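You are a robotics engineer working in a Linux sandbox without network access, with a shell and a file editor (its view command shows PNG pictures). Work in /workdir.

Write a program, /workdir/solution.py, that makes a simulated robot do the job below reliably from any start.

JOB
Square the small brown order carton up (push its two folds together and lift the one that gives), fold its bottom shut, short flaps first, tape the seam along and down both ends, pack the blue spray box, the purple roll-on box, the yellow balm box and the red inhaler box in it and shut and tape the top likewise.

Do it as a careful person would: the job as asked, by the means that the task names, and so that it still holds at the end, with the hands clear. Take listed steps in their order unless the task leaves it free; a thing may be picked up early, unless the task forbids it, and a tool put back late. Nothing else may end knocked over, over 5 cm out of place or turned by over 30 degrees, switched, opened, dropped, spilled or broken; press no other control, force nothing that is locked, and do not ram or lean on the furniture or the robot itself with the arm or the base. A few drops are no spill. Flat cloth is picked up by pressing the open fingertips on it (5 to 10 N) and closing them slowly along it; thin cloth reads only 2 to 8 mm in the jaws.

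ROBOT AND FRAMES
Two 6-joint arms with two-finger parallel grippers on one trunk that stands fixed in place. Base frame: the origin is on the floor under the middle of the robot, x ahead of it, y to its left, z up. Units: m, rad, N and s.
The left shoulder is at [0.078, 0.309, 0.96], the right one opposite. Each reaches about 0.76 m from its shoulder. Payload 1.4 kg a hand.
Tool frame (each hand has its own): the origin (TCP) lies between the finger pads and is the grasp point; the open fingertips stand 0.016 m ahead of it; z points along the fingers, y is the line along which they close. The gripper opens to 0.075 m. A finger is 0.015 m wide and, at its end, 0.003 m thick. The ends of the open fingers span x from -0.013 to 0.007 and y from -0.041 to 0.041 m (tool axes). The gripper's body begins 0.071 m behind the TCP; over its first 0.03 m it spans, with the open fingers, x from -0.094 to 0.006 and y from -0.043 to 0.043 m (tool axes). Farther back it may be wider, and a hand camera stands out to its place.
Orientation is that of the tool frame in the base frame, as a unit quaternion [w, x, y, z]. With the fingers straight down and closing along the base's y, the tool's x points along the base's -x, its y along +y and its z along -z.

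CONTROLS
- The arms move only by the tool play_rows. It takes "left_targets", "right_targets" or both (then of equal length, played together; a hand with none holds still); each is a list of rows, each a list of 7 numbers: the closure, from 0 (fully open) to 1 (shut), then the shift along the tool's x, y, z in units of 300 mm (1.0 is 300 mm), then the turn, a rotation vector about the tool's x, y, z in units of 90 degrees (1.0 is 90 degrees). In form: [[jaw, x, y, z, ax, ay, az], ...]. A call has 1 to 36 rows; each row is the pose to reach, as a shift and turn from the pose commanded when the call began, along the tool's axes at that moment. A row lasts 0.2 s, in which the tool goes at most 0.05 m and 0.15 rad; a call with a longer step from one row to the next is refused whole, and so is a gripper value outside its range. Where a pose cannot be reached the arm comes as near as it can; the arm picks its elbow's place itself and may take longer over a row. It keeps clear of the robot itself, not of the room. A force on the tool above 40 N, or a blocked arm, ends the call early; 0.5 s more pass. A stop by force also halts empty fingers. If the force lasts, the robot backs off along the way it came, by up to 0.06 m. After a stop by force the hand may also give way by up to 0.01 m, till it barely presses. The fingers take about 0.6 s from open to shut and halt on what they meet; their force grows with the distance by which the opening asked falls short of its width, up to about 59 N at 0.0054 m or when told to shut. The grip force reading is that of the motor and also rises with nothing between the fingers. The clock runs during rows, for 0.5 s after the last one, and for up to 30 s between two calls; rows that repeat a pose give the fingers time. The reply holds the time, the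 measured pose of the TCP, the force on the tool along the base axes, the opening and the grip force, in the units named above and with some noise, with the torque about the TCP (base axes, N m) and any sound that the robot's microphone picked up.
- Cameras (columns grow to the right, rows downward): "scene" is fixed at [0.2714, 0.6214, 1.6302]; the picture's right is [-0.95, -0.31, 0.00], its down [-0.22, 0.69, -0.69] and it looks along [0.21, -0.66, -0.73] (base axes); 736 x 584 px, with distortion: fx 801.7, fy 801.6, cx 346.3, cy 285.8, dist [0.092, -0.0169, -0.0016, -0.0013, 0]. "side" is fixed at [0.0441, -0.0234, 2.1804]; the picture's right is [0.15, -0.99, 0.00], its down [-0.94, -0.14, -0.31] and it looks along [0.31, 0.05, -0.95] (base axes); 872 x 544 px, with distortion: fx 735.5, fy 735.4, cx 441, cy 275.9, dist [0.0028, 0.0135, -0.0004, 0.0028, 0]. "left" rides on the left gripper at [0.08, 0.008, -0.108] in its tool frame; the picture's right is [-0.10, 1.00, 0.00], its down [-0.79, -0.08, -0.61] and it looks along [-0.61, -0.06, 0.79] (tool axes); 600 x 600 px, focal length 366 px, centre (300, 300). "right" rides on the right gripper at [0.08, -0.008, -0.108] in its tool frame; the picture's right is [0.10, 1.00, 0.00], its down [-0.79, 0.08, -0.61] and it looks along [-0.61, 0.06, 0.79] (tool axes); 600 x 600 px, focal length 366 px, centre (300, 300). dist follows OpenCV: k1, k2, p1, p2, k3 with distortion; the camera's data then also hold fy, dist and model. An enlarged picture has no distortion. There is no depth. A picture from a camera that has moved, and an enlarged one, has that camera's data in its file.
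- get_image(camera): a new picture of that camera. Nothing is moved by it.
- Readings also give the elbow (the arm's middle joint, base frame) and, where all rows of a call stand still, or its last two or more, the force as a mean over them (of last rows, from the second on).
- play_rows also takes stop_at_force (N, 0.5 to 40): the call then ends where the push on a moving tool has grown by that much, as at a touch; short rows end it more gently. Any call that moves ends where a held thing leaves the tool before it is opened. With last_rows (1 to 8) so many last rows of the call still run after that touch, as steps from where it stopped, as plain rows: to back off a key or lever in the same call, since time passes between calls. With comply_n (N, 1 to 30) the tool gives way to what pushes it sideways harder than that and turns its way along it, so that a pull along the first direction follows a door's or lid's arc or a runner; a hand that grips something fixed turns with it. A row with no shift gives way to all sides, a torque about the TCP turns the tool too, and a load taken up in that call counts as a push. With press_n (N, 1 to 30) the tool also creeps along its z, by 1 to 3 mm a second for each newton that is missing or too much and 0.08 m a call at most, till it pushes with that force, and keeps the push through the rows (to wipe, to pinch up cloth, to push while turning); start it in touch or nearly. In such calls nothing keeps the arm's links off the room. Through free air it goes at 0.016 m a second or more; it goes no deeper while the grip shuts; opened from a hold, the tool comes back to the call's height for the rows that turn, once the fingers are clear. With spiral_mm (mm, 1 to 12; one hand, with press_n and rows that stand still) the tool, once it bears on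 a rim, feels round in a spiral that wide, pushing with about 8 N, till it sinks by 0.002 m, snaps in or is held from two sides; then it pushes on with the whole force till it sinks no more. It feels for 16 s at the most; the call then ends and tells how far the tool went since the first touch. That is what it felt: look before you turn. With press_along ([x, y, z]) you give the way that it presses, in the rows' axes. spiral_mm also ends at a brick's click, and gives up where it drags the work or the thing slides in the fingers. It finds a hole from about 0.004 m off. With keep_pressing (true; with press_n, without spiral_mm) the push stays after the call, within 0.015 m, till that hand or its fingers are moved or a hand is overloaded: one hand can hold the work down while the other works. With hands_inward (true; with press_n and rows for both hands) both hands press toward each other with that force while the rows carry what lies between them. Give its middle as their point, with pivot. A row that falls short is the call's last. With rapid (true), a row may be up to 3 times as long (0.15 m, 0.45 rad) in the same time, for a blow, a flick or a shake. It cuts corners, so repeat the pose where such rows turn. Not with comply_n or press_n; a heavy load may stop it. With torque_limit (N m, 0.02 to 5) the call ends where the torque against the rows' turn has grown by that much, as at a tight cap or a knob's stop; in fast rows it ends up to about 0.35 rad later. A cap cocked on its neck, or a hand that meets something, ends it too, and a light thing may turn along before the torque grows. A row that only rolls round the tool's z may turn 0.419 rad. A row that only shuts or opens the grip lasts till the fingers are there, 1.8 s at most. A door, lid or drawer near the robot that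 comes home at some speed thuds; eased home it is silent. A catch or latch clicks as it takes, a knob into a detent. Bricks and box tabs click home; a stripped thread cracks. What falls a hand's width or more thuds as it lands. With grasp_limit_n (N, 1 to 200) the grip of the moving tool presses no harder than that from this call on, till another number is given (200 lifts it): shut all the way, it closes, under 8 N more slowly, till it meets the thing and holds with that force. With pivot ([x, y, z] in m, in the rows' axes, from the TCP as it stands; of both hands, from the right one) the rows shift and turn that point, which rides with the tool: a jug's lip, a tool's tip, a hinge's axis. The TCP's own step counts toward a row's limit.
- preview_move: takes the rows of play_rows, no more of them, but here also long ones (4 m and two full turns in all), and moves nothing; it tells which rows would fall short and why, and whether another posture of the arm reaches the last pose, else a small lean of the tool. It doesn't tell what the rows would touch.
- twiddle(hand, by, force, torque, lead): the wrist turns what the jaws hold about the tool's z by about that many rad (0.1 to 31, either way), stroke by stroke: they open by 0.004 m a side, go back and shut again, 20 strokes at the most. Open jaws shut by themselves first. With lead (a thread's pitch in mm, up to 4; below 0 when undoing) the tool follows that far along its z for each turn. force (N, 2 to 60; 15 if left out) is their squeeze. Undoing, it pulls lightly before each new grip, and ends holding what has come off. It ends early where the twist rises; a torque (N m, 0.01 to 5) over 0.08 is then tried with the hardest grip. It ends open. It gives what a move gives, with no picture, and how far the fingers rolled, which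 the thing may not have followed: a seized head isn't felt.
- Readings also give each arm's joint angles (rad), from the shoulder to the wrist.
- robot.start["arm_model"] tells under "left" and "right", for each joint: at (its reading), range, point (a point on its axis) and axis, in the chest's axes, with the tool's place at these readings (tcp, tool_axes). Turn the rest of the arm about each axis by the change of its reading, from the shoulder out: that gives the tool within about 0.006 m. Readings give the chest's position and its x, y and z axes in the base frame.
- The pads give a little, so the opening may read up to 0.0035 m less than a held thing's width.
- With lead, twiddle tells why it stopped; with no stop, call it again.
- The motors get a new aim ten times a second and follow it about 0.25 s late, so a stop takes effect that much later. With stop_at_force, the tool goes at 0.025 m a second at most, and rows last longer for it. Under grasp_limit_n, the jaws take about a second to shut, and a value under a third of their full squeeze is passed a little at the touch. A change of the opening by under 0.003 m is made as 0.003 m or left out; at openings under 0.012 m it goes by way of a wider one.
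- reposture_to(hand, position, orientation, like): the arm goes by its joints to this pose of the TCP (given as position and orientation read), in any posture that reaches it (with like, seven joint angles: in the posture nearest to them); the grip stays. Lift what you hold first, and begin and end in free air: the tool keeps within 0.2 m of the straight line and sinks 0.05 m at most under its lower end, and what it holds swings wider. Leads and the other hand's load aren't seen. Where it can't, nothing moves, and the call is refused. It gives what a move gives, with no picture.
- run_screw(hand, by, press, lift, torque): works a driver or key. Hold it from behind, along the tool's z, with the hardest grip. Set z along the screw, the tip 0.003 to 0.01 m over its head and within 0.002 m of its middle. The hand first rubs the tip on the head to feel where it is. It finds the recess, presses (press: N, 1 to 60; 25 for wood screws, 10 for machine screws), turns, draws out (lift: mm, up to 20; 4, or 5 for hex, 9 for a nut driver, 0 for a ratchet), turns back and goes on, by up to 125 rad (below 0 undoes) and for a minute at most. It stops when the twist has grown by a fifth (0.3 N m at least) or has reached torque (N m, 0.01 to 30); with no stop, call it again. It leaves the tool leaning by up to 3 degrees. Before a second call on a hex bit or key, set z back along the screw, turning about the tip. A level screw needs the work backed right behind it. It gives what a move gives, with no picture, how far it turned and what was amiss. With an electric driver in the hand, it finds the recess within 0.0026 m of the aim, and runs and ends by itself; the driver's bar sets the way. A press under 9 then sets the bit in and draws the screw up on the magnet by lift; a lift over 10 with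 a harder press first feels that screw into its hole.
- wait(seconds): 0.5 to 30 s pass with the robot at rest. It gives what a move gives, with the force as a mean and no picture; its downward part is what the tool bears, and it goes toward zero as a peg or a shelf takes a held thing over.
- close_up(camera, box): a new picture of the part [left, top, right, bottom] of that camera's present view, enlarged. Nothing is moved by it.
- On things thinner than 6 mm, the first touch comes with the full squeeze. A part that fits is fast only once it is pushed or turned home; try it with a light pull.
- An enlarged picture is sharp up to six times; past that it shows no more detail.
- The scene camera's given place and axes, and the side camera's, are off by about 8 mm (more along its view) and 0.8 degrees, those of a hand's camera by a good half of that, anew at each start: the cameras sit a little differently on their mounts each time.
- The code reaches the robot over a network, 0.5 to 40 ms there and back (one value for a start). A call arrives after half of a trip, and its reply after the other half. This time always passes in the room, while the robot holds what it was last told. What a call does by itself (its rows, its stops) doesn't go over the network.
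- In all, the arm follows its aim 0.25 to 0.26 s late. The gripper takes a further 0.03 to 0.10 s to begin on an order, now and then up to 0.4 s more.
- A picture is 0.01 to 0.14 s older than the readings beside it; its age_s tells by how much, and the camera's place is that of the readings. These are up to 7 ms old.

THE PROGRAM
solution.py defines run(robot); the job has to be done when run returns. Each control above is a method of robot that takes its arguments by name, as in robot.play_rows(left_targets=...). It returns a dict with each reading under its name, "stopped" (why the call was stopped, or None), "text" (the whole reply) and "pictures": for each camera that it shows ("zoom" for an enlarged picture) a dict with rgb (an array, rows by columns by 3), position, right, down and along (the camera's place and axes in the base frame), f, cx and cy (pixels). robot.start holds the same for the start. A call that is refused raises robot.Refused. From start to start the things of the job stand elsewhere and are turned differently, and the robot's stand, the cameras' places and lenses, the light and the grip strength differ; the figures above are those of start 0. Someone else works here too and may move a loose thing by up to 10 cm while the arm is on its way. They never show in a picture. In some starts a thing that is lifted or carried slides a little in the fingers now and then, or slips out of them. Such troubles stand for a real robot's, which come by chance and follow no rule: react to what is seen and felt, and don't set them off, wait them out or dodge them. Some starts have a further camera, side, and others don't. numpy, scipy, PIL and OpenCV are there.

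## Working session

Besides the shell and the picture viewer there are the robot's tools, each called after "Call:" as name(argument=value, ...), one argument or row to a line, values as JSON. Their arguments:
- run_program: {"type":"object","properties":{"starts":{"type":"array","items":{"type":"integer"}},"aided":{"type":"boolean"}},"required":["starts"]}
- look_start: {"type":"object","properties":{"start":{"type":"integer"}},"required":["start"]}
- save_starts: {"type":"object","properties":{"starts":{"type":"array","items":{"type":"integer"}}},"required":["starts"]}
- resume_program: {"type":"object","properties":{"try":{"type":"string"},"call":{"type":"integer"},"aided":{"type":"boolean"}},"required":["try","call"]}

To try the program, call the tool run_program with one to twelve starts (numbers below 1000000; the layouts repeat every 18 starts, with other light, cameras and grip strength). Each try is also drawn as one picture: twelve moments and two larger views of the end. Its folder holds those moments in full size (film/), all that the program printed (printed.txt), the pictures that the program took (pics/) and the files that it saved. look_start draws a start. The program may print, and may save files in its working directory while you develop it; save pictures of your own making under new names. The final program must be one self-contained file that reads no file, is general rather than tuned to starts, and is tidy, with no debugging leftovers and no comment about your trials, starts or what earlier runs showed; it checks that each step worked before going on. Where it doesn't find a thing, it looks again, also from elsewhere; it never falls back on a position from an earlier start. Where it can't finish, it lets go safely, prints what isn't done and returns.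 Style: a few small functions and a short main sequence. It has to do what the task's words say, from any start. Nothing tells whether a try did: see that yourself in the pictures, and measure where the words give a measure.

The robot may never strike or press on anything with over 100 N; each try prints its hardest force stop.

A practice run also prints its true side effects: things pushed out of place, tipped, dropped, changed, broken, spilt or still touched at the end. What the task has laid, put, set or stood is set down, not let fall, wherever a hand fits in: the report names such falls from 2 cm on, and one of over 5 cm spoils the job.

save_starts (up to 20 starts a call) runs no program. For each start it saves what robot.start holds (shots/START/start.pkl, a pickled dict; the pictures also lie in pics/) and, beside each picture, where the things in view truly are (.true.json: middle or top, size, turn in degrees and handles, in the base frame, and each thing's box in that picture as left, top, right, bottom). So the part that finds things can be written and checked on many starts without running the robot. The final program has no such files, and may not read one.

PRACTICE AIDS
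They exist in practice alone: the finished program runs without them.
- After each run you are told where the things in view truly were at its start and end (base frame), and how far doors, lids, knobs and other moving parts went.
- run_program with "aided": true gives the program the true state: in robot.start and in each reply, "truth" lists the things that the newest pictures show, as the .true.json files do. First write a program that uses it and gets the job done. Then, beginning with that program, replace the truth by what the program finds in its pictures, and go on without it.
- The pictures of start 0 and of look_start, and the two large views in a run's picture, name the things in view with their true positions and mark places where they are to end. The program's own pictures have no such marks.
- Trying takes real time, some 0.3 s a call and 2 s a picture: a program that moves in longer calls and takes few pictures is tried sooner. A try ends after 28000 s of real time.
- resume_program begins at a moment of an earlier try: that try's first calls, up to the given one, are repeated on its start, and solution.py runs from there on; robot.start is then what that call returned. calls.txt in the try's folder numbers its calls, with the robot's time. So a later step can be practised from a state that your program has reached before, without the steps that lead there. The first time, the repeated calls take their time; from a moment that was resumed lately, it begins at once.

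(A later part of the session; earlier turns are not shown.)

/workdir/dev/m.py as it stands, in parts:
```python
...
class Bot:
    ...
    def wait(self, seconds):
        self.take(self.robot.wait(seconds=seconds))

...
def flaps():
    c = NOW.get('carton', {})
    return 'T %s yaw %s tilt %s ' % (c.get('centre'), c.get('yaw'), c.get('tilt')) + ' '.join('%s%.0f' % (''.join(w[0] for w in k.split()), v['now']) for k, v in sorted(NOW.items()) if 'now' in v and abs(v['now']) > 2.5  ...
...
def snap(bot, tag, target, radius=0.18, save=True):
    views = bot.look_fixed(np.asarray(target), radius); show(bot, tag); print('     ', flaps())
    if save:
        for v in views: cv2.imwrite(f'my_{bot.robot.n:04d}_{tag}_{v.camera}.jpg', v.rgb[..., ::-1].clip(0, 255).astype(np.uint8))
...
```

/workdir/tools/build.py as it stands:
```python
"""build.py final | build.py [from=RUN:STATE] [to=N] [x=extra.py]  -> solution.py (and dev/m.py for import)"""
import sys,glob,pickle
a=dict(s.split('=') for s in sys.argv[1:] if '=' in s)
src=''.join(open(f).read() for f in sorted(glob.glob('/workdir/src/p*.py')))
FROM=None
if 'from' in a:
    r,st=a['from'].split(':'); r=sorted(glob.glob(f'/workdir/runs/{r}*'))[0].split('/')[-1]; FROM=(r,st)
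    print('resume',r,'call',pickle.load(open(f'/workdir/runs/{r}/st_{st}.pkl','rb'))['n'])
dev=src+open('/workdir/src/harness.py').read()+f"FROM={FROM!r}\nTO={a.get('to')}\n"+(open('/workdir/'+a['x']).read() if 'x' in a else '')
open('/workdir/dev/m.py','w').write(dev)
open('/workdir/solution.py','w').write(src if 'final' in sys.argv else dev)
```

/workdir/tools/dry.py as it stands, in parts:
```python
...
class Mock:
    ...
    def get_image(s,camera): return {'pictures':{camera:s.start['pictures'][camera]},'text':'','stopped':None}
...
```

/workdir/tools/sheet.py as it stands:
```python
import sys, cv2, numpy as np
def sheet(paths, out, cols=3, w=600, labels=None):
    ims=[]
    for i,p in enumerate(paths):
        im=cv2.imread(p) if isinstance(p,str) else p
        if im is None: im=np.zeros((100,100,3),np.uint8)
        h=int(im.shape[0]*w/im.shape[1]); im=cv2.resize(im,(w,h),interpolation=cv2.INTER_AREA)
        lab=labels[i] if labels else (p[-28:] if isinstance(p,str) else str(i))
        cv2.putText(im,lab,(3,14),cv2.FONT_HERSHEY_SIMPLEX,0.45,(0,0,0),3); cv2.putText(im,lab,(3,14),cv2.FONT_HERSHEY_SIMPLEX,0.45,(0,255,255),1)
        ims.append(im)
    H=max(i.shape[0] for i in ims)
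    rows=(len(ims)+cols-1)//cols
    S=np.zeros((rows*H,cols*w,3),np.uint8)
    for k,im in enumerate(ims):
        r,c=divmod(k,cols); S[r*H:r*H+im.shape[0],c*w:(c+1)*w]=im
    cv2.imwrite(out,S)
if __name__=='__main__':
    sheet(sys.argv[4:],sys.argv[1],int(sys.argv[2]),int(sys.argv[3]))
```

```bash
cd /workdir; python3 tools/sheet.py v/a.png 4 400 runs/092_start9/pics/{755_zoom,759_right,760_zoom,761_zoom,779_right,780_zoom,784_right,785_zoom,786_zoom,796_right,797_zoom,798_zoom}.png; cat runs/091_start9/printed.txt | tail -40
```

```text
  571 carton [  0.384  -0.172 129.478] fold 92 [90. 95. 90. 89.] err [-3. -0. -1.]  90 bbf90 fbf90 lbf90 lw91 rbf90 rw91 q 0.67 [141, 99, 83]
  575 gauge [ 1. -0. -1.] [ 0.2 -0.3 -0.8]  roller true[-147.   -2.   21.] own[-148.    4.   21.] g84
606 x96 z0 t38 true[92 -2 -2] own[96 0 -2] g38 F[0.2 -0.7 -2.9] c[-2 1 1] h15
608 x116 z-3 t37 true[118 -4 -12] own[120 0 -10] g38 F[0.2 -0.4 0.5] c[-2 1 1] h15
611 x116 z-22 t37 true[114 -2 -27] own[114 1 -25] g38 F[-1.7 -0.4 0 ] c[-2 1 1] h15
613 x116 z-26 t37 true[116 -2 -31] own[110 3 -28] g38 F[-5.6 0.1 1 ] c[-3 1 1] h16
615 x116 z-61 t36 true[113 -3 -64] own[111 2 -63] g36 F[-5.8 0.4 0.6] c[-3 1 1] h18
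617 x116 z-61 t36 true[115 -3 -65] own[114 0 -61] g36 F[-1.2 -0.6 0.3] c[-3 1 1] h18
619 x156 z-61 t42 true[145 4 -61] own[146 2 -57] g41 F[-0.8 -1.1 -1.1] c[-3 1 1] h18
   NOTE 622 ['heard: snap']
  632 gun at [ 0.447 -0.673 10.704] err [-4. -0.  1.]
== state 9 call 632 t=886
  636 carton [  0.382  -0.174 129.676] fold 91 [87. 95. 90. 89.] err [-3.  0. -0.]  90 bbf90 fbf90 lbf90 lw91 rbf90 rw91 q 0.70 [51, 0, 65, 100]
  643 carton [  0.381  -0.174 129.88 ] fold 91 [89. 95. 90. 89.] err [-4.  0. -0.]  90 bbf90 fbf90 lbf90 lw91 rbf90 rw91 q 0.69 [91, 69, 96, 115]
652 i1 roll0 yaw130 z129 l[105 47 -3] F[-6 0.2 -0.3] r[-100 52 -14] F[5.7 0.2 1.3]
654 i2 roll26 yaw130 z150 l[104 47 -2] F[-4.7 0 0.3] r[-101 51 -14] F[7 -0.2 -0.3]
656 i3 roll73 yaw121 z142 l[105 50 -1] F[-4.9 0.7 0.6] r[-101 53 -14] F[6.7 0.3 -0.4]
658 i4 roll110 yaw106 z133 l[105 50 -3] F[-5.5 1.3 0.8] r[-102 55 -14] F[6.7 0.7 -0.7]
660 i5 roll97 yaw92 z117 l[104 48 -6] F[-4.5 1.7 1.5] r[-102 53 -16] F[6.5 0 0 ]
662 i6 roll97 yaw93 z93 l[104 48 -7] F[-7.1 -0.3 0.5] r[-102 52 -17] F[6.1 -0.6 0.1]
664 i7 roll91 yaw93 z80 l[105 49 -7] F[-7 -0.2 0.1] r[-102 52 -16] F[6.1 -0.5 -0.4]
666 i7 roll90 yaw93 z79 l[106 48 -6] F[-0.8 0 0 ] r[-103 52 -16] F[-0.1 -0.2 0.1]
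  671 lying: fold 88.8 (true 91.1) err [-2.  4. -0.] at [  0.4    -0.168 -87.258]
== state 10 call 671 t=926
  677 lying: fold 88.9 (true 91.1) err [-2.  3. -0.] at [  0.4    -0.169 -87.363]
683 carry_by_fla_1823 l[2 1 9] c[1 2 0] 180 bbf90 fbf90 lbf90 lw91 rbf90 rw91
685 carry_by_fla_1824 l[0 0 -2] c[1 13 0] 168 bbf90 fbf90 lbf90 lw91 rbf90 rw91
688 carry_by_fla_1827 l[-4 -1 4] c[-6 -8 36] 92 bbf90 fbf90 lbf90 lw91 rbf90 rw91
691 carry_by_fla_1829 l[1 0 2] c[-1 -7 35] 92 bbf90 fbf90 lbf90 lw91 rbf90 rw91
694 carry_by_fla_1832 l[7 3 2] c[-1 -6 35] 90 bbf90 fbf90 lbf90 lw91 rbf90 rw91
  697 carton [  0.391  -0.168 128.163] fold 89 [-1. -0.  1. -0.] err [-3.  0.  0.]  90 bbf90 fbf90 lbf90 lw91 rbf90 rw91 q 0.72 [83, 62, 138]
== state 11 call 697 t=961
```

View /workdir/v/a.png

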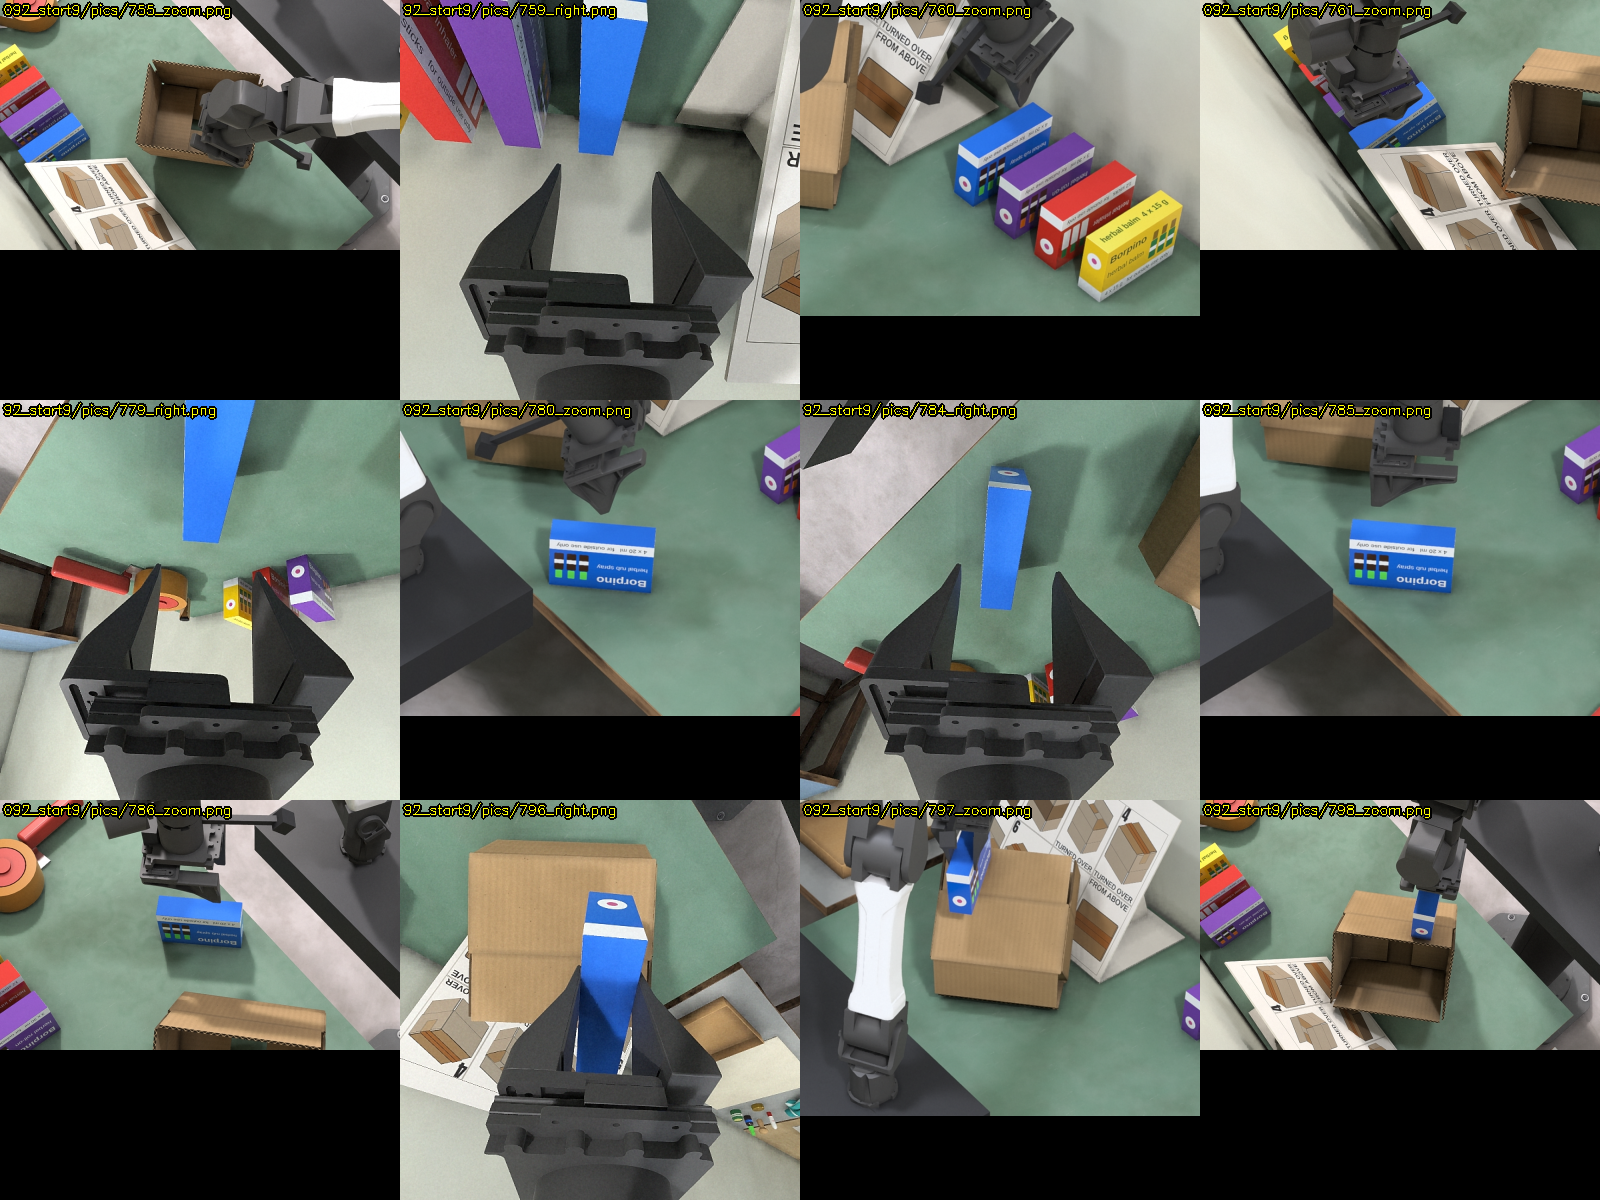

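```bash
cd /workdir; python3 tools/sheet.py v/a.png 3 530 runs/091_start9/pics/{686_zoom,687_zoom,688_left,690_zoom,691_zoom,698_zoom,726_zoom,741_zoom,744_zoom}.png; sed -n 690,703p runs/092_start9/calls.txt; ls runs/091_start9
```

```text
690 957.9 s play_rows
691 957.9 s close_up
692 958.8 s play_rows
693 960.7 s play_rows
694 960.7 s close_up
695 960.8 s get_image
696 960.8 s close_up
697 960.9 s close_up
698 968.9 s play_rows
699 973.4 s play_rows
700 973.4 s get_image
701 973.4 s close_up
702 973.5 s close_up
703 974.6 s play_rows
calls.txt
film
film.png
my_0683_carry_by_fla_1823.jpg
my_0685_carry_by_fla_1824.jpg
my_0688_carry_by_fla_1827.jpg
my_0691_carry_by_fla_1829.jpg
my_0694_carry_by_fla_1832.jpg
pics
printed.txt
solution.py
st_10.pkl
st_11.pkl
st_9.pkl
```

View /workdir/v/a.png

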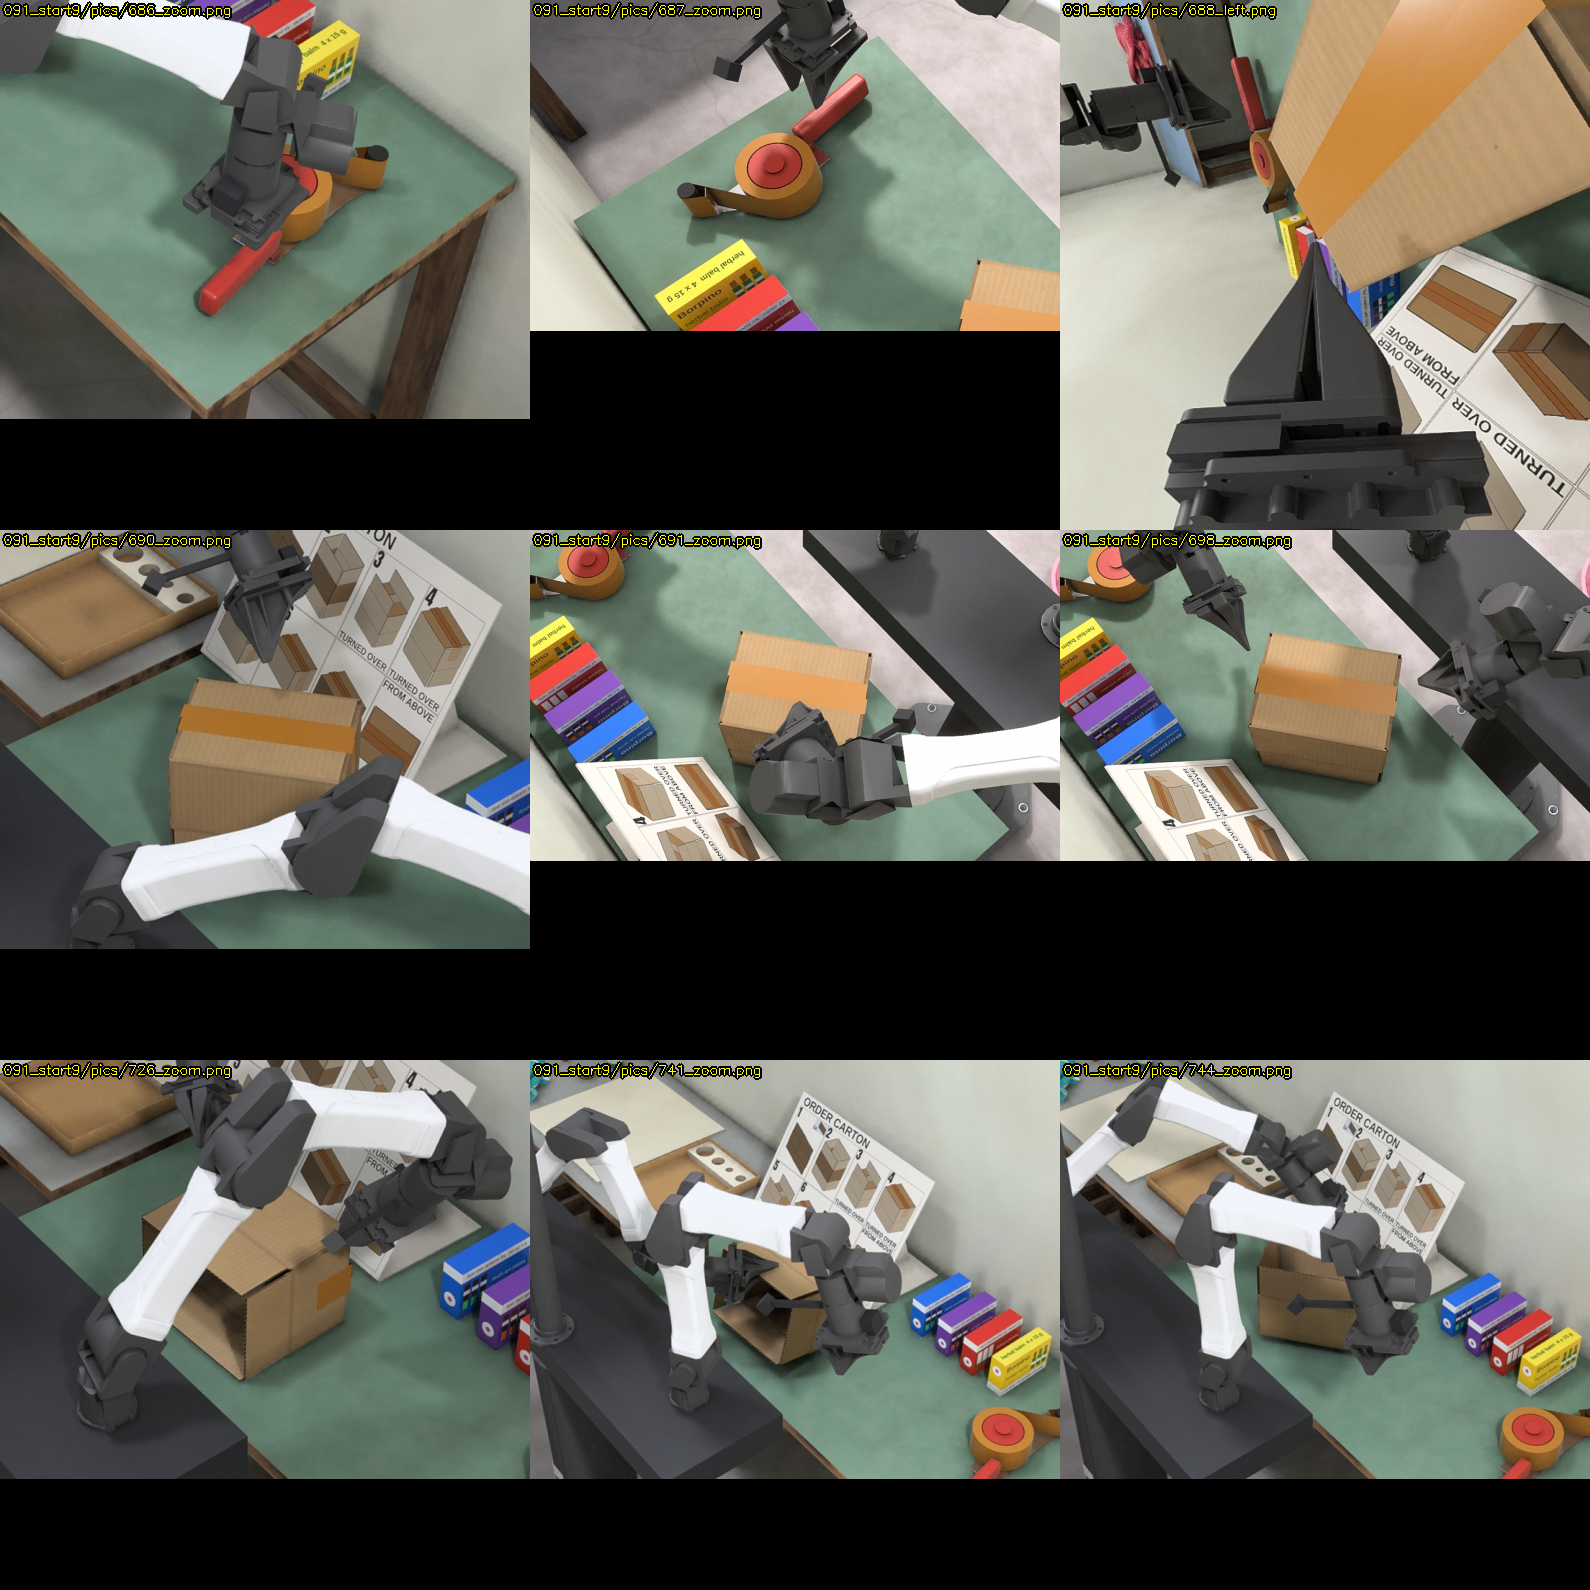

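```bash
cd /workdir; cat > x/c.py <<'E'
def extra(bot):
    for i in range(10):
        bot.robot.wait(seconds=3 if i<6 else 20)
        snap(bot,'w',np.r_[bot.places['carton'][:2],0.8],save=(i in (1,3,9)))
E
python3 tools/build.py from=091_start9:11 to=11 x=x/c.py; cat src/p7_close.py
```

```text
resume 091_start9 call 697

# ---------------------------------------------------------------------------- the standing carton
# Its frame has x along the seam, toward the left hand, and y toward the right shoulder.

FAR, LEFT_END, NEAR, RIGHT_END = range(4)
TOP = (LONG_WALL + CARD) / 2
LEGS = LONG_WALL / 2 + FLAP
CREASE = 0.2    # the torque that bends a flap


def stand_height(bot):
    return TOP if bot.upright else LEGS


def standing_pose(bot, spot=None):
    return on_table(bot.places['carton'] if spot is None else spot, stand_height(bot))


def standing_carton(bot, x):
    """The shape for a spot, the angle between the walls and those of the upper flaps."""
    return carton_shape(standing_pose(bot, x[:3]), x[3], x[4:], [90 * bot.upright] * 4)


def put_standing_carton(bot, spot=None, flaps=None):
    bot.places['carton'] = bot.places['carton'] if spot is None else spot
    bot.flaps = bot.flaps if flaps is None else np.array(flaps, float)
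    bot.obstacles['carton'] = standing_carton(bot, np.r_[bot.places['carton'], bot.fold, bot.flaps])


def fit_carton(bot, spot, views, reach, loose):
    spread = np.r_[reach, reach, 400 * reach, 4, [loose] * 4]
    return Fit(bot, lambda x: standing_carton(bot, x), np.r_[spot, bot.fold, bot.flaps], spread, views, CARD_AND_TAPE,
               reach, others_than(bot, 'carton', *bot.packed))


def accept_carton(bot, fit):
    if fit.quality > 0.55 and fit.support > 80 and (fit.doubt[:3] < [0.002, 0.002, 1]).all():
        bot.fold = fit.x[3]
        put_standing_carton(bot, fit.x[:3], fit.x[4:])
        fit.teach()
        return True


def track_carton(bot, *arms, loose=10):
    """Looks at the standing carton; loose tells how far its flaps may be from where they should."""
    spot = bot.places['carton']
    middle = at(standing_pose(bot), 0.03 * Z)
    views = [bot.look(arm) for arm in arms] + bot.look_fixed(middle, 0.25)
    if accept_carton(bot, fit_carton(bot, spot, views, 0.015, loose)):
        return
    for slopes in (None, (35, 70), (50, 85)):
        if slopes:
            check(not any(arm.busy for arm in bot.arms), 'the carton is not where it should be')
            rest(*bot.arms)
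            views = [look_at(arm, middle, distances=(0.33, 0.45), slopes=slopes, margin=0.09) for arm in bot.arms]
            rest(*bot.arms)
            views += bot.look_fixed()
        size = (LONG, WIDE, middle[2] - TABLE + 0.05)
        found = locate(views, CARD_AND_TAPE, size, Map(spot[:2], (0.25, 0.25)), spot[2] + np.arange(-90, 90, 6))[1]
        fits = [fit_carton(bot, start, views, 0.04, 30) for start in (spot, found)]
        if accept_carton(bot, max(fits, key=lambda fit: fit.support)):
            return
    raise Trouble('the standing carton is not clearly seen')


def approach(bot, stations):
    """Brings hands to poses in the carton's frame, with given openings, and looks at it from there."""
    start = bot.places['carton']
    for arm, (T, opening) in sorted(stations.items(), key=lambda station: -station[0].side):
        arm.travel(standing_pose(bot) @ T, opening)
    track_carton(bot, *stations)
    check(near_spot(bot.places['carton'], start, 0.012, 5), 'the carton has moved')
    return standing_pose(bot)


def flap_frame(bot, k, angle):
    """At the middle of an upper flap's hinge: x along it, y toward its free edge, z outward."""
    return carton_shape(np.eye(4), bot.fold, [angle] * 4)[0][3 * k + 1] @ pose(-FLAP / 2 * Y)


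def pinch(bot, k, x, r, pitch, angle=0):
    """A hand's hold on a long flap that is folded by angle."""
    unfolded = flap_frame(bot, k, 0)
    return flap_frame(bot, k, angle) @ inverse(unfolded) @ pose(unfolded[:3, 3] * [0, 1, 1] + [x, 0, r], facing(180, pitch))


def backed(T, distance):
    return T @ pose(-distance * Z)


def holds_card(arm):
    return 0.001 < arm.reading('opening') < 0.008


def work_spot(bot, aside=0):
    """The one place where both hands can do all their work on the carton, or one to the left of it."""
    return free_spot_near(bot, [0.415 - 0.4 * aside, aside - 0.17, 128], 0.1, 0.017, (LONG + 0.01, WIDE + 0.01), (0.27, 0.05))


def flap_hold(bot, K, carried, tilts):
    """The best way to pinch the far flap of the carton at K and to take it through the poses carried.

    The tool may begin tilted about the hinge's direction; the carton then follows that tilt first.
    """
    choices = list(itertools.product((0.01, 0.04, -0.02), (52, 65, 40, 30), tilts))
    options = []
    for x, pitch, tilt in choices:
        hold = pinch(bot, FAR, x, FLAP - min(0.071 * way(pitch)[1] - 0.018, 0.038), pitch, bot.flaps[FAR])
        inside = turned(K @ hold, K[:3, 0], tilt, at(K @ hold, 0 * Z))
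        tilted = turned(K, K[:3, 0], tilt, at(K, [0, WIDE / 2 + CARD, -stand_height(bot)]))
        options.append([backed(inside, 0.075), inside] + [T @ hold for T in [tilted] + carried] + [backed(carried[-1] @ hold, 0.075)])
    costs = [0.05 * abs(x - 0.01) + 5e-5 * abs(pitch - 52) + 2e-4 * tilt for x, pitch, tilt in choices]
    return bot.left.choose(options, costs, ignore=('carton',), opening=0.04)


def carry_by_flap(bot, path):
    left, (outside, inside, tilted, *carried, away) = bot.left, path
    left.travel(outside, 0.04, ignore=('carton',))
    left.settle()
    left.move(inside, step=0.01)
    left.move(tilted, step=0.012, opening=0)
    left.set_jaws(0, grasp_limit_n=40)
    check(holds_card(left), 'the flap was not gripped')
    left.move(*carried[:-1], step=0.012, angle=4)
    left.settle(rounds=1)
    left.move(carried[-1], step=0.003)
    held = holds_card(left)
    left.set_jaws(0.04)
    left.move(away, step=0.012)
    check(held, 'the carton slipped out of the fingers')


def stand_up(bot):
    """Stands the lying carton on its far end: at first on its top flaps, later on its taped bottom."""
    bot.flaps, goal = np.zeros(4), pack_spot(bot) if bot.upright else work_spot(bot)

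    def plan():
        start = bot.places['carton'] + [0, 0, 180]
        spots = np.linspace(start, np.r_[goal[:2], start[2] + wrap(goal[2] - start[2])], 3)
        rolled = [on_table(spot, stand_height(bot) * way(roll)[1] + (WIDE / 2 + CARD) * way(roll)[0] + lift) @ pose(0, turn(X, roll - 90))
                  for spot, roll, lift in zip(spots[[0, 0, 1, 2, 2, 2]], (0, 40, 70, 90, 90, 90), (0, 0.035, 0.03, 0.03, 0.012, 0))]
        return flap_hold(bot, rolled[0], rolled[1:], (4, 8, 12, 18, 26))

    start = bot.places['carton']
    hover(bot.left, plan()[0], 0.04, 0.03)
    track_lying_carton(bot, bot.left)
    check(near_spot(bot.places['carton'], start, 0.012, 5), 'the carton has moved')
    carry_by_flap(bot, plan())
    bot.lying = False
    put_standing_carton(bot, goal)
    track_carton(bot, bot.left)


def drag_carton(bot, goal):
    for _ in range(3):
        if near_spot(bot.places['carton'], goal, 0.012, 4):
            return

        def plan():
            spots = stroke(bot.places['carton'], goal)[0]
            return flap_hold(bot, standing_pose(bot), [standing_pose(bot, spots[1])] * 2, (0,))

        rest(bot.right)
        approach(bot, {bot.left: (inverse(standing_pose(bot)) @ plan()[0], 0.04)})
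        carry_by_flap(bot, plan())
        put_standing_carton(bot, goal)
        track_carton(bot, bot.left)
    check(near_spot(bot.places['carton'], goal, 0.02, 6), 'the carton does not follow the hand')


def true_up(bot):
    """Shears the standing carton by its long flaps till it is square, or the short flaps would jam."""
    left, right = bot.arms
    for overshoot in (2, 4, 7, 11, None):
        if abs(bot.fold - 90) < 2.5:
            return
        check(overshoot, 'the standing carton does not stay square')
        holds = {left: pinch(bot, FAR, 0.04, 0.06, 45, bot.flaps[FAR]), right: pinch(bot, NEAR, -0.05, 0.06, 62, bot.flaps[NEAR])}
        K = approach(bot, {arm: (backed(T, 0.055), 0.04) for arm, T in holds.items()})
        bot.move({arm: [K @ T] for arm, T in holds.items()}, step=0.01)
        bot.settle(left, right)
        bot.move({left: [], right: []}, opening=0)
        wanted = 90 + (overshoot if bot.fold < 90 else -1)
        right.move_by(K[:3, :3] @ (way(wanted) - way(bot.fold)) * WIDE, step=0.004)
        bot.settle(left, right, ignore=(Z, K[:3, 1]), rounds=2)
        bot.move({left: [], right: []}, opening=0.04)
        bot.move({arm: [backed(arm.goal, 0.055)] for arm in bot.arms}, step=0.012)
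        bot.fold = 90
        track_carton(bot, left, right)


# ---------------------------------------------------------------------------- folding the flaps

def against_flap(bot, k, angle, r, aside, R, tip=TIP):
    """The tool with tip on a flap's outer face, r from the hinge; the push that folds the flap; tip."""
    F = flap_frame(bot, k, angle)
    return tip_at(at(F, [0, r, CARD / 2]) + aside, R, tip), -CREASE / r * F[:3, 2], tip


def push_flaps(bot, K, steps, share=1, **how):
    """Takes hands to poses, with pushes, that are given in the carton's frame K."""
    bot.move({arm: [K @ T] for arm, (T, _, _) in steps.items()}, **how,
             pushes={arm: (share * K[:3, :3] @ force, tip) for arm, (_, force, tip) in steps.items()})


def fold_short_flaps(bot):
    """Folds both short flaps at once, lest the carton slide; the open right fingers then hold both down."""
    left, right = bot.arms

    def by_left(angle):
        r, pitch = (np.interp(angle, (0, 42, 97), values) for values in ((0.064, 0.054, 0.038), (10, 25, 25)))
        return against_flap(bot, LEFT_END, angle, r, 0.012 * Y, facing(180, pitch))

    def by_right(angle):
        r, y, pitch = (np.interp(angle, (0, 42, 95), values) for values in ((0.066, 0.058, 0.0625), (0.025, 0.025, 0.038), (62, 70, 76)))
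        return against_flap(bot, RIGHT_END, angle, r, y * Y, facing(-90, pitch), TIP - OPEN / 2 * Y)

    start = np.clip(min(bot.flaps[[LEFT_END, RIGHT_END]]), 0, 30)
    ready = {left: shifted(by_left(start)[0], 0.015 * X), right: shifted(by_right(start)[0], -0.015 * X)}
    K = approach(bot, {left: (shifted(ready[left], [0.03, 0, 0.03]), 0.05), right: (shifted(ready[right], 0.04 * Z), OPEN)})
    bot.move({arm: [K @ T] for arm, T in ready.items()}, step=0.012)
    bot.settle(left, right)
    push_flaps(bot, K, {left: by_left(start), right: by_right(start)}, 0, step=0.005)
    for angle in [angle for angle in (10, 25, 42) if angle > start]:
        push_flaps(bot, K, {left: by_left(angle), right: by_right(angle)}, step=0.005)
    for angle in (70, 97):
        push_flaps(bot, K, {left: by_left(angle)}, step=0.006)
    for angle in (60, 78, 95):
        push_flaps(bot, K, {right: by_right(angle)}, step=0.006)
    left.press(0 * Z, K @ shifted(by_left(97)[0], [0.03, 0, 0.035]), K @ shifted(by_left(97)[0], [0.09, 0, 0.06]), step=0.012)
    right.press(-2 * CREASE / 0.0625 * Z)
    right.settle(rounds=2)
    bot.flaps[[LEFT_END, RIGHT_END]] = 95
    put_standing_carton(bot)


def end_pinch(bot, k, angle):
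    return pinch(bot, k, 0.087, 0.056, 30, angle)


def roll_long_flap(bot, k):
    """The left fingers pinch a long flap at its end and roll it most of the way shut."""
    left = bot.left
    K = approach(bot, {left: (backed(end_pinch(bot, k, bot.flaps[k]), 0.055), 0.04)})
    start = bot.flaps[k]
    left.move(K @ backed(end_pinch(bot, k, start), 0.04))
    left.settle()
    left.move(K @ end_pinch(bot, k, start), step=0.008)
    left.set_jaws(0, grasp_limit_n=40)
    check(holds_card(left), 'a long flap was not gripped')
    left.press(-3 * Z)
    left.move(*[K @ end_pinch(bot, k, angle) for angle in np.linspace(start, 68, 6)[1:]], step=0.006, angle=3.5)
    bot.flaps[k] = 68
    put_standing_carton(bot)
    return K


def slip_off(bot, K, k, angle):
    T = K @ end_pinch(bot, k, angle)
    bot.left.press(0 * Z, T, step=0.01)
    bot.left.set_jaws(0.016)
    bot.left.move(T, backed(shifted(T, 0.02 * K[:3, 0]), 0.03), step=0.01)


def on_far_flap(bot, angle):
    return against_flap(bot, FAR, angle, 0.042, -0.043 * X, facing(-90, 76))


def press_far_flap(bot, K):
    """The right fingers leave the short flaps, which the far one now holds, and press that flat."""
    right, above = bot.right, shifted(on_far_flap(bot, 68)[0], 0.03 * Z)
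    right.press(0 * Z, shifted(right.goal, 0.055 * Z), step=0.012)
    right.move(K @ above, step=0.012, opening=0)
    right.settle()
    push_flaps(bot, K, {right: on_far_flap(bot, 68)}, step=0.005)
    slip_off(bot, K, FAR, 68)
    right.press(-14 * Z, K @ on_far_flap(bot, 90)[0], step=0.005)
    bot.flaps[FAR] = 90
    put_standing_carton(bot)


def press_near_flap(bot, K):
    """One left finger folds the near flap flat, and the other one lands on the far flap."""
    left = bot.left

    def fork(angle):
        return against_flap(bot, NEAR, angle, 0.057, 0.066 * X, facing(195, np.interp(angle, (35, 90), (35, 52))), TIP - 0.02 * Y)

    bot.wait(5)
    slip_off(bot, K, NEAR, 42)
    left.move(K @ shifted(fork(35)[0], [0.05, 0.015, 0.045]), K @ shifted(fork(35)[0], [0, 0.015, 0.015]), step=0.015, opening=0.04)
    left.settle()
    for angle, share in ((50, 1), (70, 1.4), (90, 2.3)):
        push_flaps(bot, K, {left: fork(angle)}, share, step=0.006)
    left.press(-12 * Z)
    bot.right.press(0 * Z, shifted(bot.right.goal, 0.06 * Z), step=0.012)
    bot.flaps[NEAR] = 90
    put_standing_carton(bot)


def fold_flaps(bot):
    """Shuts the upper end, short flaps first; the left hand keeps holding it."""
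    drag_carton(bot, work_spot(bot))
    true_up(bot)
    fold_short_flaps(bot)
    press_far_flap(bot, roll_long_flap(bot, FAR))
    press_near_flap(bot, roll_long_flap(bot, NEAR))
```

Call:
resume_program(
  try="091_start9",
  call=697,
  aided=true,
)

```text
start 9: the program ran to its end; ended at 1065 s after 30 calls; force stops 0; side effects: order carton front top is still touched; picture: runs/093_start9/film.png
truly, at the start (base frame, m): small brown order carton middle [0.42, -0.299, 0.742], turned -81.0 degrees; blue spray box middle [0.293, 0.153, 0.757], turned 174.0 degrees; small brown order carton inside top [0.374, -0.307, 0.818], turned -81.0 degrees; purple roll-on box middle [0.425, 0.077, 0.757], turned 27.0 degrees; yellow balm box middle [0.375, -0.021, 0.781], turned 0.0 degrees; red inhaler box middle [0.44, -0.103, 0.757], turned 162.0 degrees; small brown order carton left bottom flap middle [0.33, -0.289, 0.748], turned to 0.0 degrees (shut 90.0, open 0.0); small brown order carton front bottom flap middle [0.33, -0.314, 0.742], turned to 0.0 degrees (shut 90.0, open 0.0); small brown order carton left wall middle [0.416, -0.275, 0.748], turned to 2.0 degrees (shut 90.0, open 0.0); small brown order carton left top flap middle [0.502, -0.261, 0.748], turned to 0.0 degrees (shut 90.0, open 0.0); small brown order carton back bottom flap middle [0.354, -0.462, 0.751], turned to 0.0 degrees (shut 90.0, open 0.0); small brown order carton front top flap middle [0.51, -0.285, 0.742], turned to 0.0 degrees (shut 90.0, open 0.0); brown gift tray middle [0.5, 0.35, 0.755], turned -90.0 degrees; small brown order carton back wall middle [0.444, -0.447, 0.751], turned to 178.0 degrees (shut 90.0, open 0.0); small brown order carton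 right bottom flap middle [0.362, -0.486, 0.744], turned to -0.0 degrees (shut 90.0, open 0.0); small brown order carton right wall middle [0.448, -0.472, 0.744], turned to 2.0 degrees (shut 90.0, open 0.0)
truly, at the end (base frame, m): small brown order carton middle [0.442, -0.123, 0.813], turned -48.0 degrees; blue spray box middle [0.64, -0.341, 0.781], turned 0.0 degrees; purple roll-on box middle [0.64, -0.414, 0.781], turned 1.0 degrees; yellow balm box middle [0.645, -0.55, 0.781], turned 0.0 degrees; red inhaler box middle [0.642, -0.48, 0.781], turned 1.0 degrees; small brown order carton front top flap middle [0.458, -0.108, 0.902], turned to 1.4 degrees (shut 90.0, open 0.0); small brown order carton left top flap middle [0.334, -0.083, 0.917], turned to 0.0 degrees (shut 90.0, open 0.0); small brown order carton back top flap middle [0.348, -0.208, 0.94], turned to -0.2 degrees (shut 90.0, open 0.0); small brown order carton left wall middle [0.318, -0.098, 0.832], turned to 89.8 degrees (shut 90.0, open 0.0); small brown order carton right top flap middle [0.471, -0.234, 0.917], turned to 0.0 degrees (shut 90.0, open 0.0); small brown order carton back wall middle [0.332, -0.223, 0.851], turned to 90.2 degrees (shut 90.0, open 0.0); small brown order carton right wall middle [0.455, -0.249, 0.832], turned to 89.8 degrees (shut 90.0, open 0.0); small brown order carton front bottom flap middle [0.405, -0.157, 0.752], turned to 60.2 degrees (shut 90.0, open 0.0); small brown order carton right bottom flap middle [0.42, -0.229, 0.783], turned to 87.7 degrees (shut 90.0, open 0.0); small brown order carton back bottom flap middle [0.34, -0.216, 0.77], turned to 53.5 degrees (shut 90.0, open 0.0); carton leaflet middle [0.643, -0.031, 0.873], turned -91.0 degrees
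truly, parts that move: small brown order carton left bottom flap turns from 90 (shut) to 0 (open) degrees: 0 at the start, 0 to 0 on the way, 0 at the end; small brown order carton front bottom flap turns from 90 (shut) to 0 (open) degrees: 0 at the start, 0 to 60.3 on the way, 60.2 at the end; small brown order carton left wall turns from 90 (shut) to 0 (open) degrees: 2 at the start, 2 to 89.9 on the way, 89.8 at the end; small brown order carton left top flap turns from 90 (shut) to 0 (open) degrees: 0 at the start, 0 to 0 on the way, 0 at the end; small brown order carton back bottom flap turns from 90 (shut) to 0 (open) degrees: 0 at the start, 0 to 54 on the way, 53.5 at the end; small brown order carton front top flap turns from 90 (shut) to 0 (open) degrees: 0 at the start, 0 to 1.5 on the way, 1.4 at the end; small brown order carton back wall turns from 90 (shut) to 0 (open) degrees: 178 at the start, 90.1 to 178 on the way, 90.2 at the end; small brown order carton right bottom flap turns from 90 (shut) to 0 (open) degrees: -0 at the start, -0 to 87.7 on the way, 87.7 at the end
700 w l e[ 4 -7 2][-1 -1 -0] F[ 7 -6 2] op39.8 | r e[-3 1 2][-0 0 -0] F[ 0 -2 2] op0.0
      T [0.441, -0.124, 0.814] yaw -48.0 tilt 76 bbf54 fbf60 lw90 rbf88 rw90
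703 w l e[ 4 -7 2][-1 -1 -0] F[ 7 -6 2] op39.8 | r e[-3 1 2][-0 0 -0] F[ 0 -2 2] op0.0
      T [0.441, -0.124, 0.814] yaw -48.0 tilt 76 bbf54 fbf60 lw90 rbf88 rw90
706 w l e[ 4 -7 2][-1 -1 -0] F[ 7 -6 2] op39.8 | r e[-3 1 2][-0 0 -0] F[ 0 -2 2] op0.0
      T [0.441, -0.124, 0.814] yaw -48.0 tilt 76 bbf54 fbf60 lw90 rbf88 rw90
709 w l e[ 4 -7 2][-1 -1 -0] F[ 7 -6 2] op39.8 | r e[-3 1 2][-0 0 -0] F[ 0 -2 2] op0.0
      T [0.441, -0.124, 0.814] yaw -48.0 tilt 76 bbf54 fbf60 lw90 rbf88 rw90
712 w l e[ 4 -7 2][-1 -1 -0] F[ 7 -6 2] op39.8 | r e[-3 1 2][-0 0 -0] F[ 0 -2 2] op0.0
      T [0.441, -0.123, 0.814] yaw -48.0 tilt 76 bbf54 fbf60 lw90 rbf88 rw90
715 w l e[ 4 -7 2][-1 -1 -0] F[ 7 -6 2] op39.8 | r e[-3 1 2][-0 0 -0] F[ 0 -2 2] op0.0
      T [0.441, -0.123, 0.814] yaw -48.0 tilt 76 bbf54 fbf60 lw90 rbf88 rw90
718 w l e[ 4 -7 2][-1 -1 -0] F[ 7 -6 2] op39.8 | r e[-3 1 2][-0 0 -0] F[ 0 -2 2] op0.0
      T [0.442, -0.123, 0.814] yaw -48.0 tilt 76 bbf54 fbf60 lw90 rbf88 rw90
721 w l e[ 4 -7 2][-1 -1 -0] F[ 7 -6 2] op39.8 | r e[-3 1 2][-0 0 -0] F[ 0 -2 2] op0.0
      T [0.442, -0.123, 0.814] yaw -48.0 tilt 76 bbf54 fbf60 lw90 rbf88 rw90
724 w l e[ 4 -7 2][-1 -1 -0] F[ 7 -6 2] op39.8 | r e[-3 1 2][-0 0 -0] F[ 0 -2 2] op0.0
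      T [0.442, -0.123, 0.813] yaw -48.0 tilt 76 bbf54 fbf60 lw90 rbf88 rw90
727 w l e[ 4 -7 2][-1 -1 -0] F[ 7 -6 2] op39.8 | r e[-3 1 2][-0 0 -0] F[ 0 -2 2] op0.0
      T [0.442, -0.123, 0.813] yaw -48.0 tilt 76 bbf54 fbf60 lw90 rbf88 rw90
```

```bash
cd /workdir; cat > x/c.py <<'E'
def extra(bot):
    for i in range(12):
        r=bot.robot.wait(seconds=0.5 if i<8 else 20)
        bot.robot.get_image(camera='side')
        print(r['t'], [l for l in r['text'].split('\n') if l.startswith('heard')], flaps())
E
python3 tools/build.py from=091_start9:10 to=11 x=x/c.py
```

```text
resume 091_start9 call 671
```

Call:
resume_program(
  try="091_start9",
  call=671,
  aided=true,
)

```text
start 9: the program ran to its end; ended at 1051 s after 43 calls; force stops 0; side effects: none; picture: runs/094_start9/film.png
truly, at the start (base frame, m): small brown order carton middle [0.42, -0.299, 0.742], turned -81.0 degrees; blue spray box middle [0.293, 0.153, 0.757], turned 174.0 degrees; small brown order carton inside top [0.374, -0.307, 0.818], turned -81.0 degrees; purple roll-on box middle [0.425, 0.077, 0.757], turned 27.0 degrees; yellow balm box middle [0.375, -0.021, 0.781], turned 0.0 degrees; red inhaler box middle [0.44, -0.103, 0.757], turned 162.0 degrees; small brown order carton left bottom flap middle [0.33, -0.289, 0.748], turned to 0.0 degrees (shut 90.0, open 0.0); small brown order carton front bottom flap middle [0.33, -0.314, 0.742], turned to 0.0 degrees (shut 90.0, open 0.0); small brown order carton left wall middle [0.416, -0.275, 0.748], turned to 2.0 degrees (shut 90.0, open 0.0); small brown order carton left top flap middle [0.502, -0.261, 0.748], turned to 0.0 degrees (shut 90.0, open 0.0); small brown order carton back bottom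 flap middle [0.354, -0.462, 0.751], turned to 0.0 degrees (shut 90.0, open 0.0); small brown order carton front top flap middle [0.51, -0.285, 0.742], turned to 0.0 degrees (shut 90.0, open 0.0); brown gift tray middle [0.5, 0.35, 0.755], turned -90.0 degrees; small brown order carton back wall middle [0.444, -0.447, 0.751], turned to 178.0 degrees (shut 90.0, open 0.0); small brown order carton right bottom flap middle [0.362, -0.486, 0.744], turned to -0.0 degrees (shut 90.0, open 0.0); small brown order carton right wall middle [0.448, -0.472, 0.744], turned to 2.0 degrees (shut 90.0, open 0.0)
truly, at the end (base frame, m): small brown order carton middle [0.459, -0.124, 0.795], turned -51.0 degrees; blue spray box middle [0.64, -0.341, 0.781], turned 0.0 degrees; purple roll-on box middle [0.64, -0.414, 0.781], turned 1.0 degrees; yellow balm box middle [0.645, -0.55, 0.781], turned 0.0 degrees; red inhaler box middle [0.642, -0.48, 0.781], turned 1.0 degrees; small brown order carton front top flap middle [0.46, -0.123, 0.886], turned to -1.0 degrees (shut 90.0, open 0.0); small brown order carton left top flap middle [0.334, -0.092, 0.882], turned to 0.0 degrees (shut 90.0, open 0.0); small brown order carton back top flap middle [0.338, -0.218, 0.886], turned to 1.0 degrees (shut 90.0, open 0.0); small brown order carton left wall middle [0.334, -0.092, 0.795], turned to 91.1 degrees (shut 90.0, open 0.0); small brown order carton right top flap middle [0.462, -0.25, 0.882], turned to 0.0 degrees (shut 90.0, open 0.0); small brown order carton left bottom flap middle [0.358, -0.122, 0.746], turned to 89.8 degrees (shut 90.0, open 0.0); small brown order carton front bottom flap middle [0.43, -0.148, 0.742], turned to 90.1 degrees (shut 90.0, open 0.0); small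 brown order carton back wall middle [0.338, -0.218, 0.795], turned to 88.9 degrees (shut 90.0, open 0.0); small brown order carton right wall middle [0.462, -0.25, 0.795], turned to 91.1 degrees (shut 90.0, open 0.0); small brown order carton back bottom flap middle [0.367, -0.194, 0.742], turned to 90.1 degrees (shut 90.0, open 0.0); small brown order carton right bottom flap middle [0.439, -0.22, 0.746], turned to 89.8 degrees (shut 90.0, open 0.0)
truly, parts that move: small brown order carton left bottom flap turns from 90 (shut) to 0 (open) degrees: 0 at the start, 0 to 90 on the way, 89.8 at the end; small brown order carton front bottom flap turns from 90 (shut) to 0 (open) degrees: 0 at the start, 0 to 90.3 on the way, 90.1 at the end; small brown order carton left wall turns from 90 (shut) to 0 (open) degrees: 2 at the start, 2 to 91.1 on the way, 91.1 at the end; small brown order carton left top flap turns from 90 (shut) to 0 (open) degrees: 0 at the start, 0 to 0 on the way, 0 at the end; small brown order carton back bottom flap turns from 90 (shut) to 0 (open) degrees: 0 at the start, 0 to 90.3 on the way, 90.1 at the end; small brown order carton front top flap turns from 90 (shut) to 0 (open) degrees: 0 at the start, -1.9 to 2 on the way, -1 at the end; small brown order carton back wall turns from 90 (shut) to 0 (open) degrees: 178 at the start, 88.9 to 178 on the way, 88.9 at the end; small brown order carton right bottom flap turns from 90 (shut) to 0 (open) degrees: -0 at the start, -0 to 90 on the way, 89.8 at the end
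  677 lying: fold 89.0 (true 91.1) err [-3.  3. -0.] at [  0.4    -0.169 -87.363]
  690 carton [  0.396  -0.17  129.115] fold 89 [-2. -0.  1. -0.] err [-3.  1.  0.]  90 bbf90 fbf90 lbf90 lw91 rbf90 rw91 q 0.72 [78, 69, 141]
done 10 stand it on its bottom real 18s
== state 11 call 690 t=960
961.4 [] T [0.459, -0.124, 0.795] yaw -51.0 tilt 90 bbf90 fbf90 lbf90 lw91 rbf90 rw91
962.4 [] T [0.459, -0.124, 0.795] yaw -51.0 tilt 90 bbf90 fbf90 lbf90 lw91 rbf90 rw91
963.5 [] T [0.459, -0.124, 0.795] yaw -51.0 tilt 90 bbf90 fbf90 lbf90 lw91 rbf90 rw91
964.5 [] T [0.459, -0.124, 0.795] yaw -51.0 tilt 90 bbf90 fbf90 lbf90 lw91 rbf90 rw91
965.5 [] T [0.459, -0.124, 0.795] yaw -51.0 tilt 90 bbf90 fbf90 lbf90 lw91 rbf90 rw91
966.6 [] T [0.459, -0.124, 0.795] yaw -51.0 tilt 90 bbf90 fbf90 lbf90 lw91 rbf90 rw91
967.6 [] T [0.459, -0.124, 0.795] yaw -51.0 tilt 90 bbf90 fbf90 lbf90 lw91 rbf90 rw91
968.6 [] T [0.459, -0.124, 0.795] yaw -51.0 tilt 90 bbf90 fbf90 lbf90 lw91 rbf90 rw91
989.2 [] T [0.459, -0.124, 0.795] yaw -51.0 tilt 90 bbf90 fbf90 lbf90 lw91 rbf90 rw91
1009.7 [] T [0.459, -0.124, 0.795] yaw -51.0 tilt 90 bbf90 fbf90 lbf90 lw91 rbf90 rw91
1030.3 [] T [0.459, -0.124, 0.795] yaw -51.0 tilt 90 bbf90 fbf90 lbf90 lw91 rbf90 rw91
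1050.8 [] T [0.459, -0.124, 0.795] yaw -51.0 tilt 90 bbf90 fbf90 lbf90 lw91 rbf90 rw91
```

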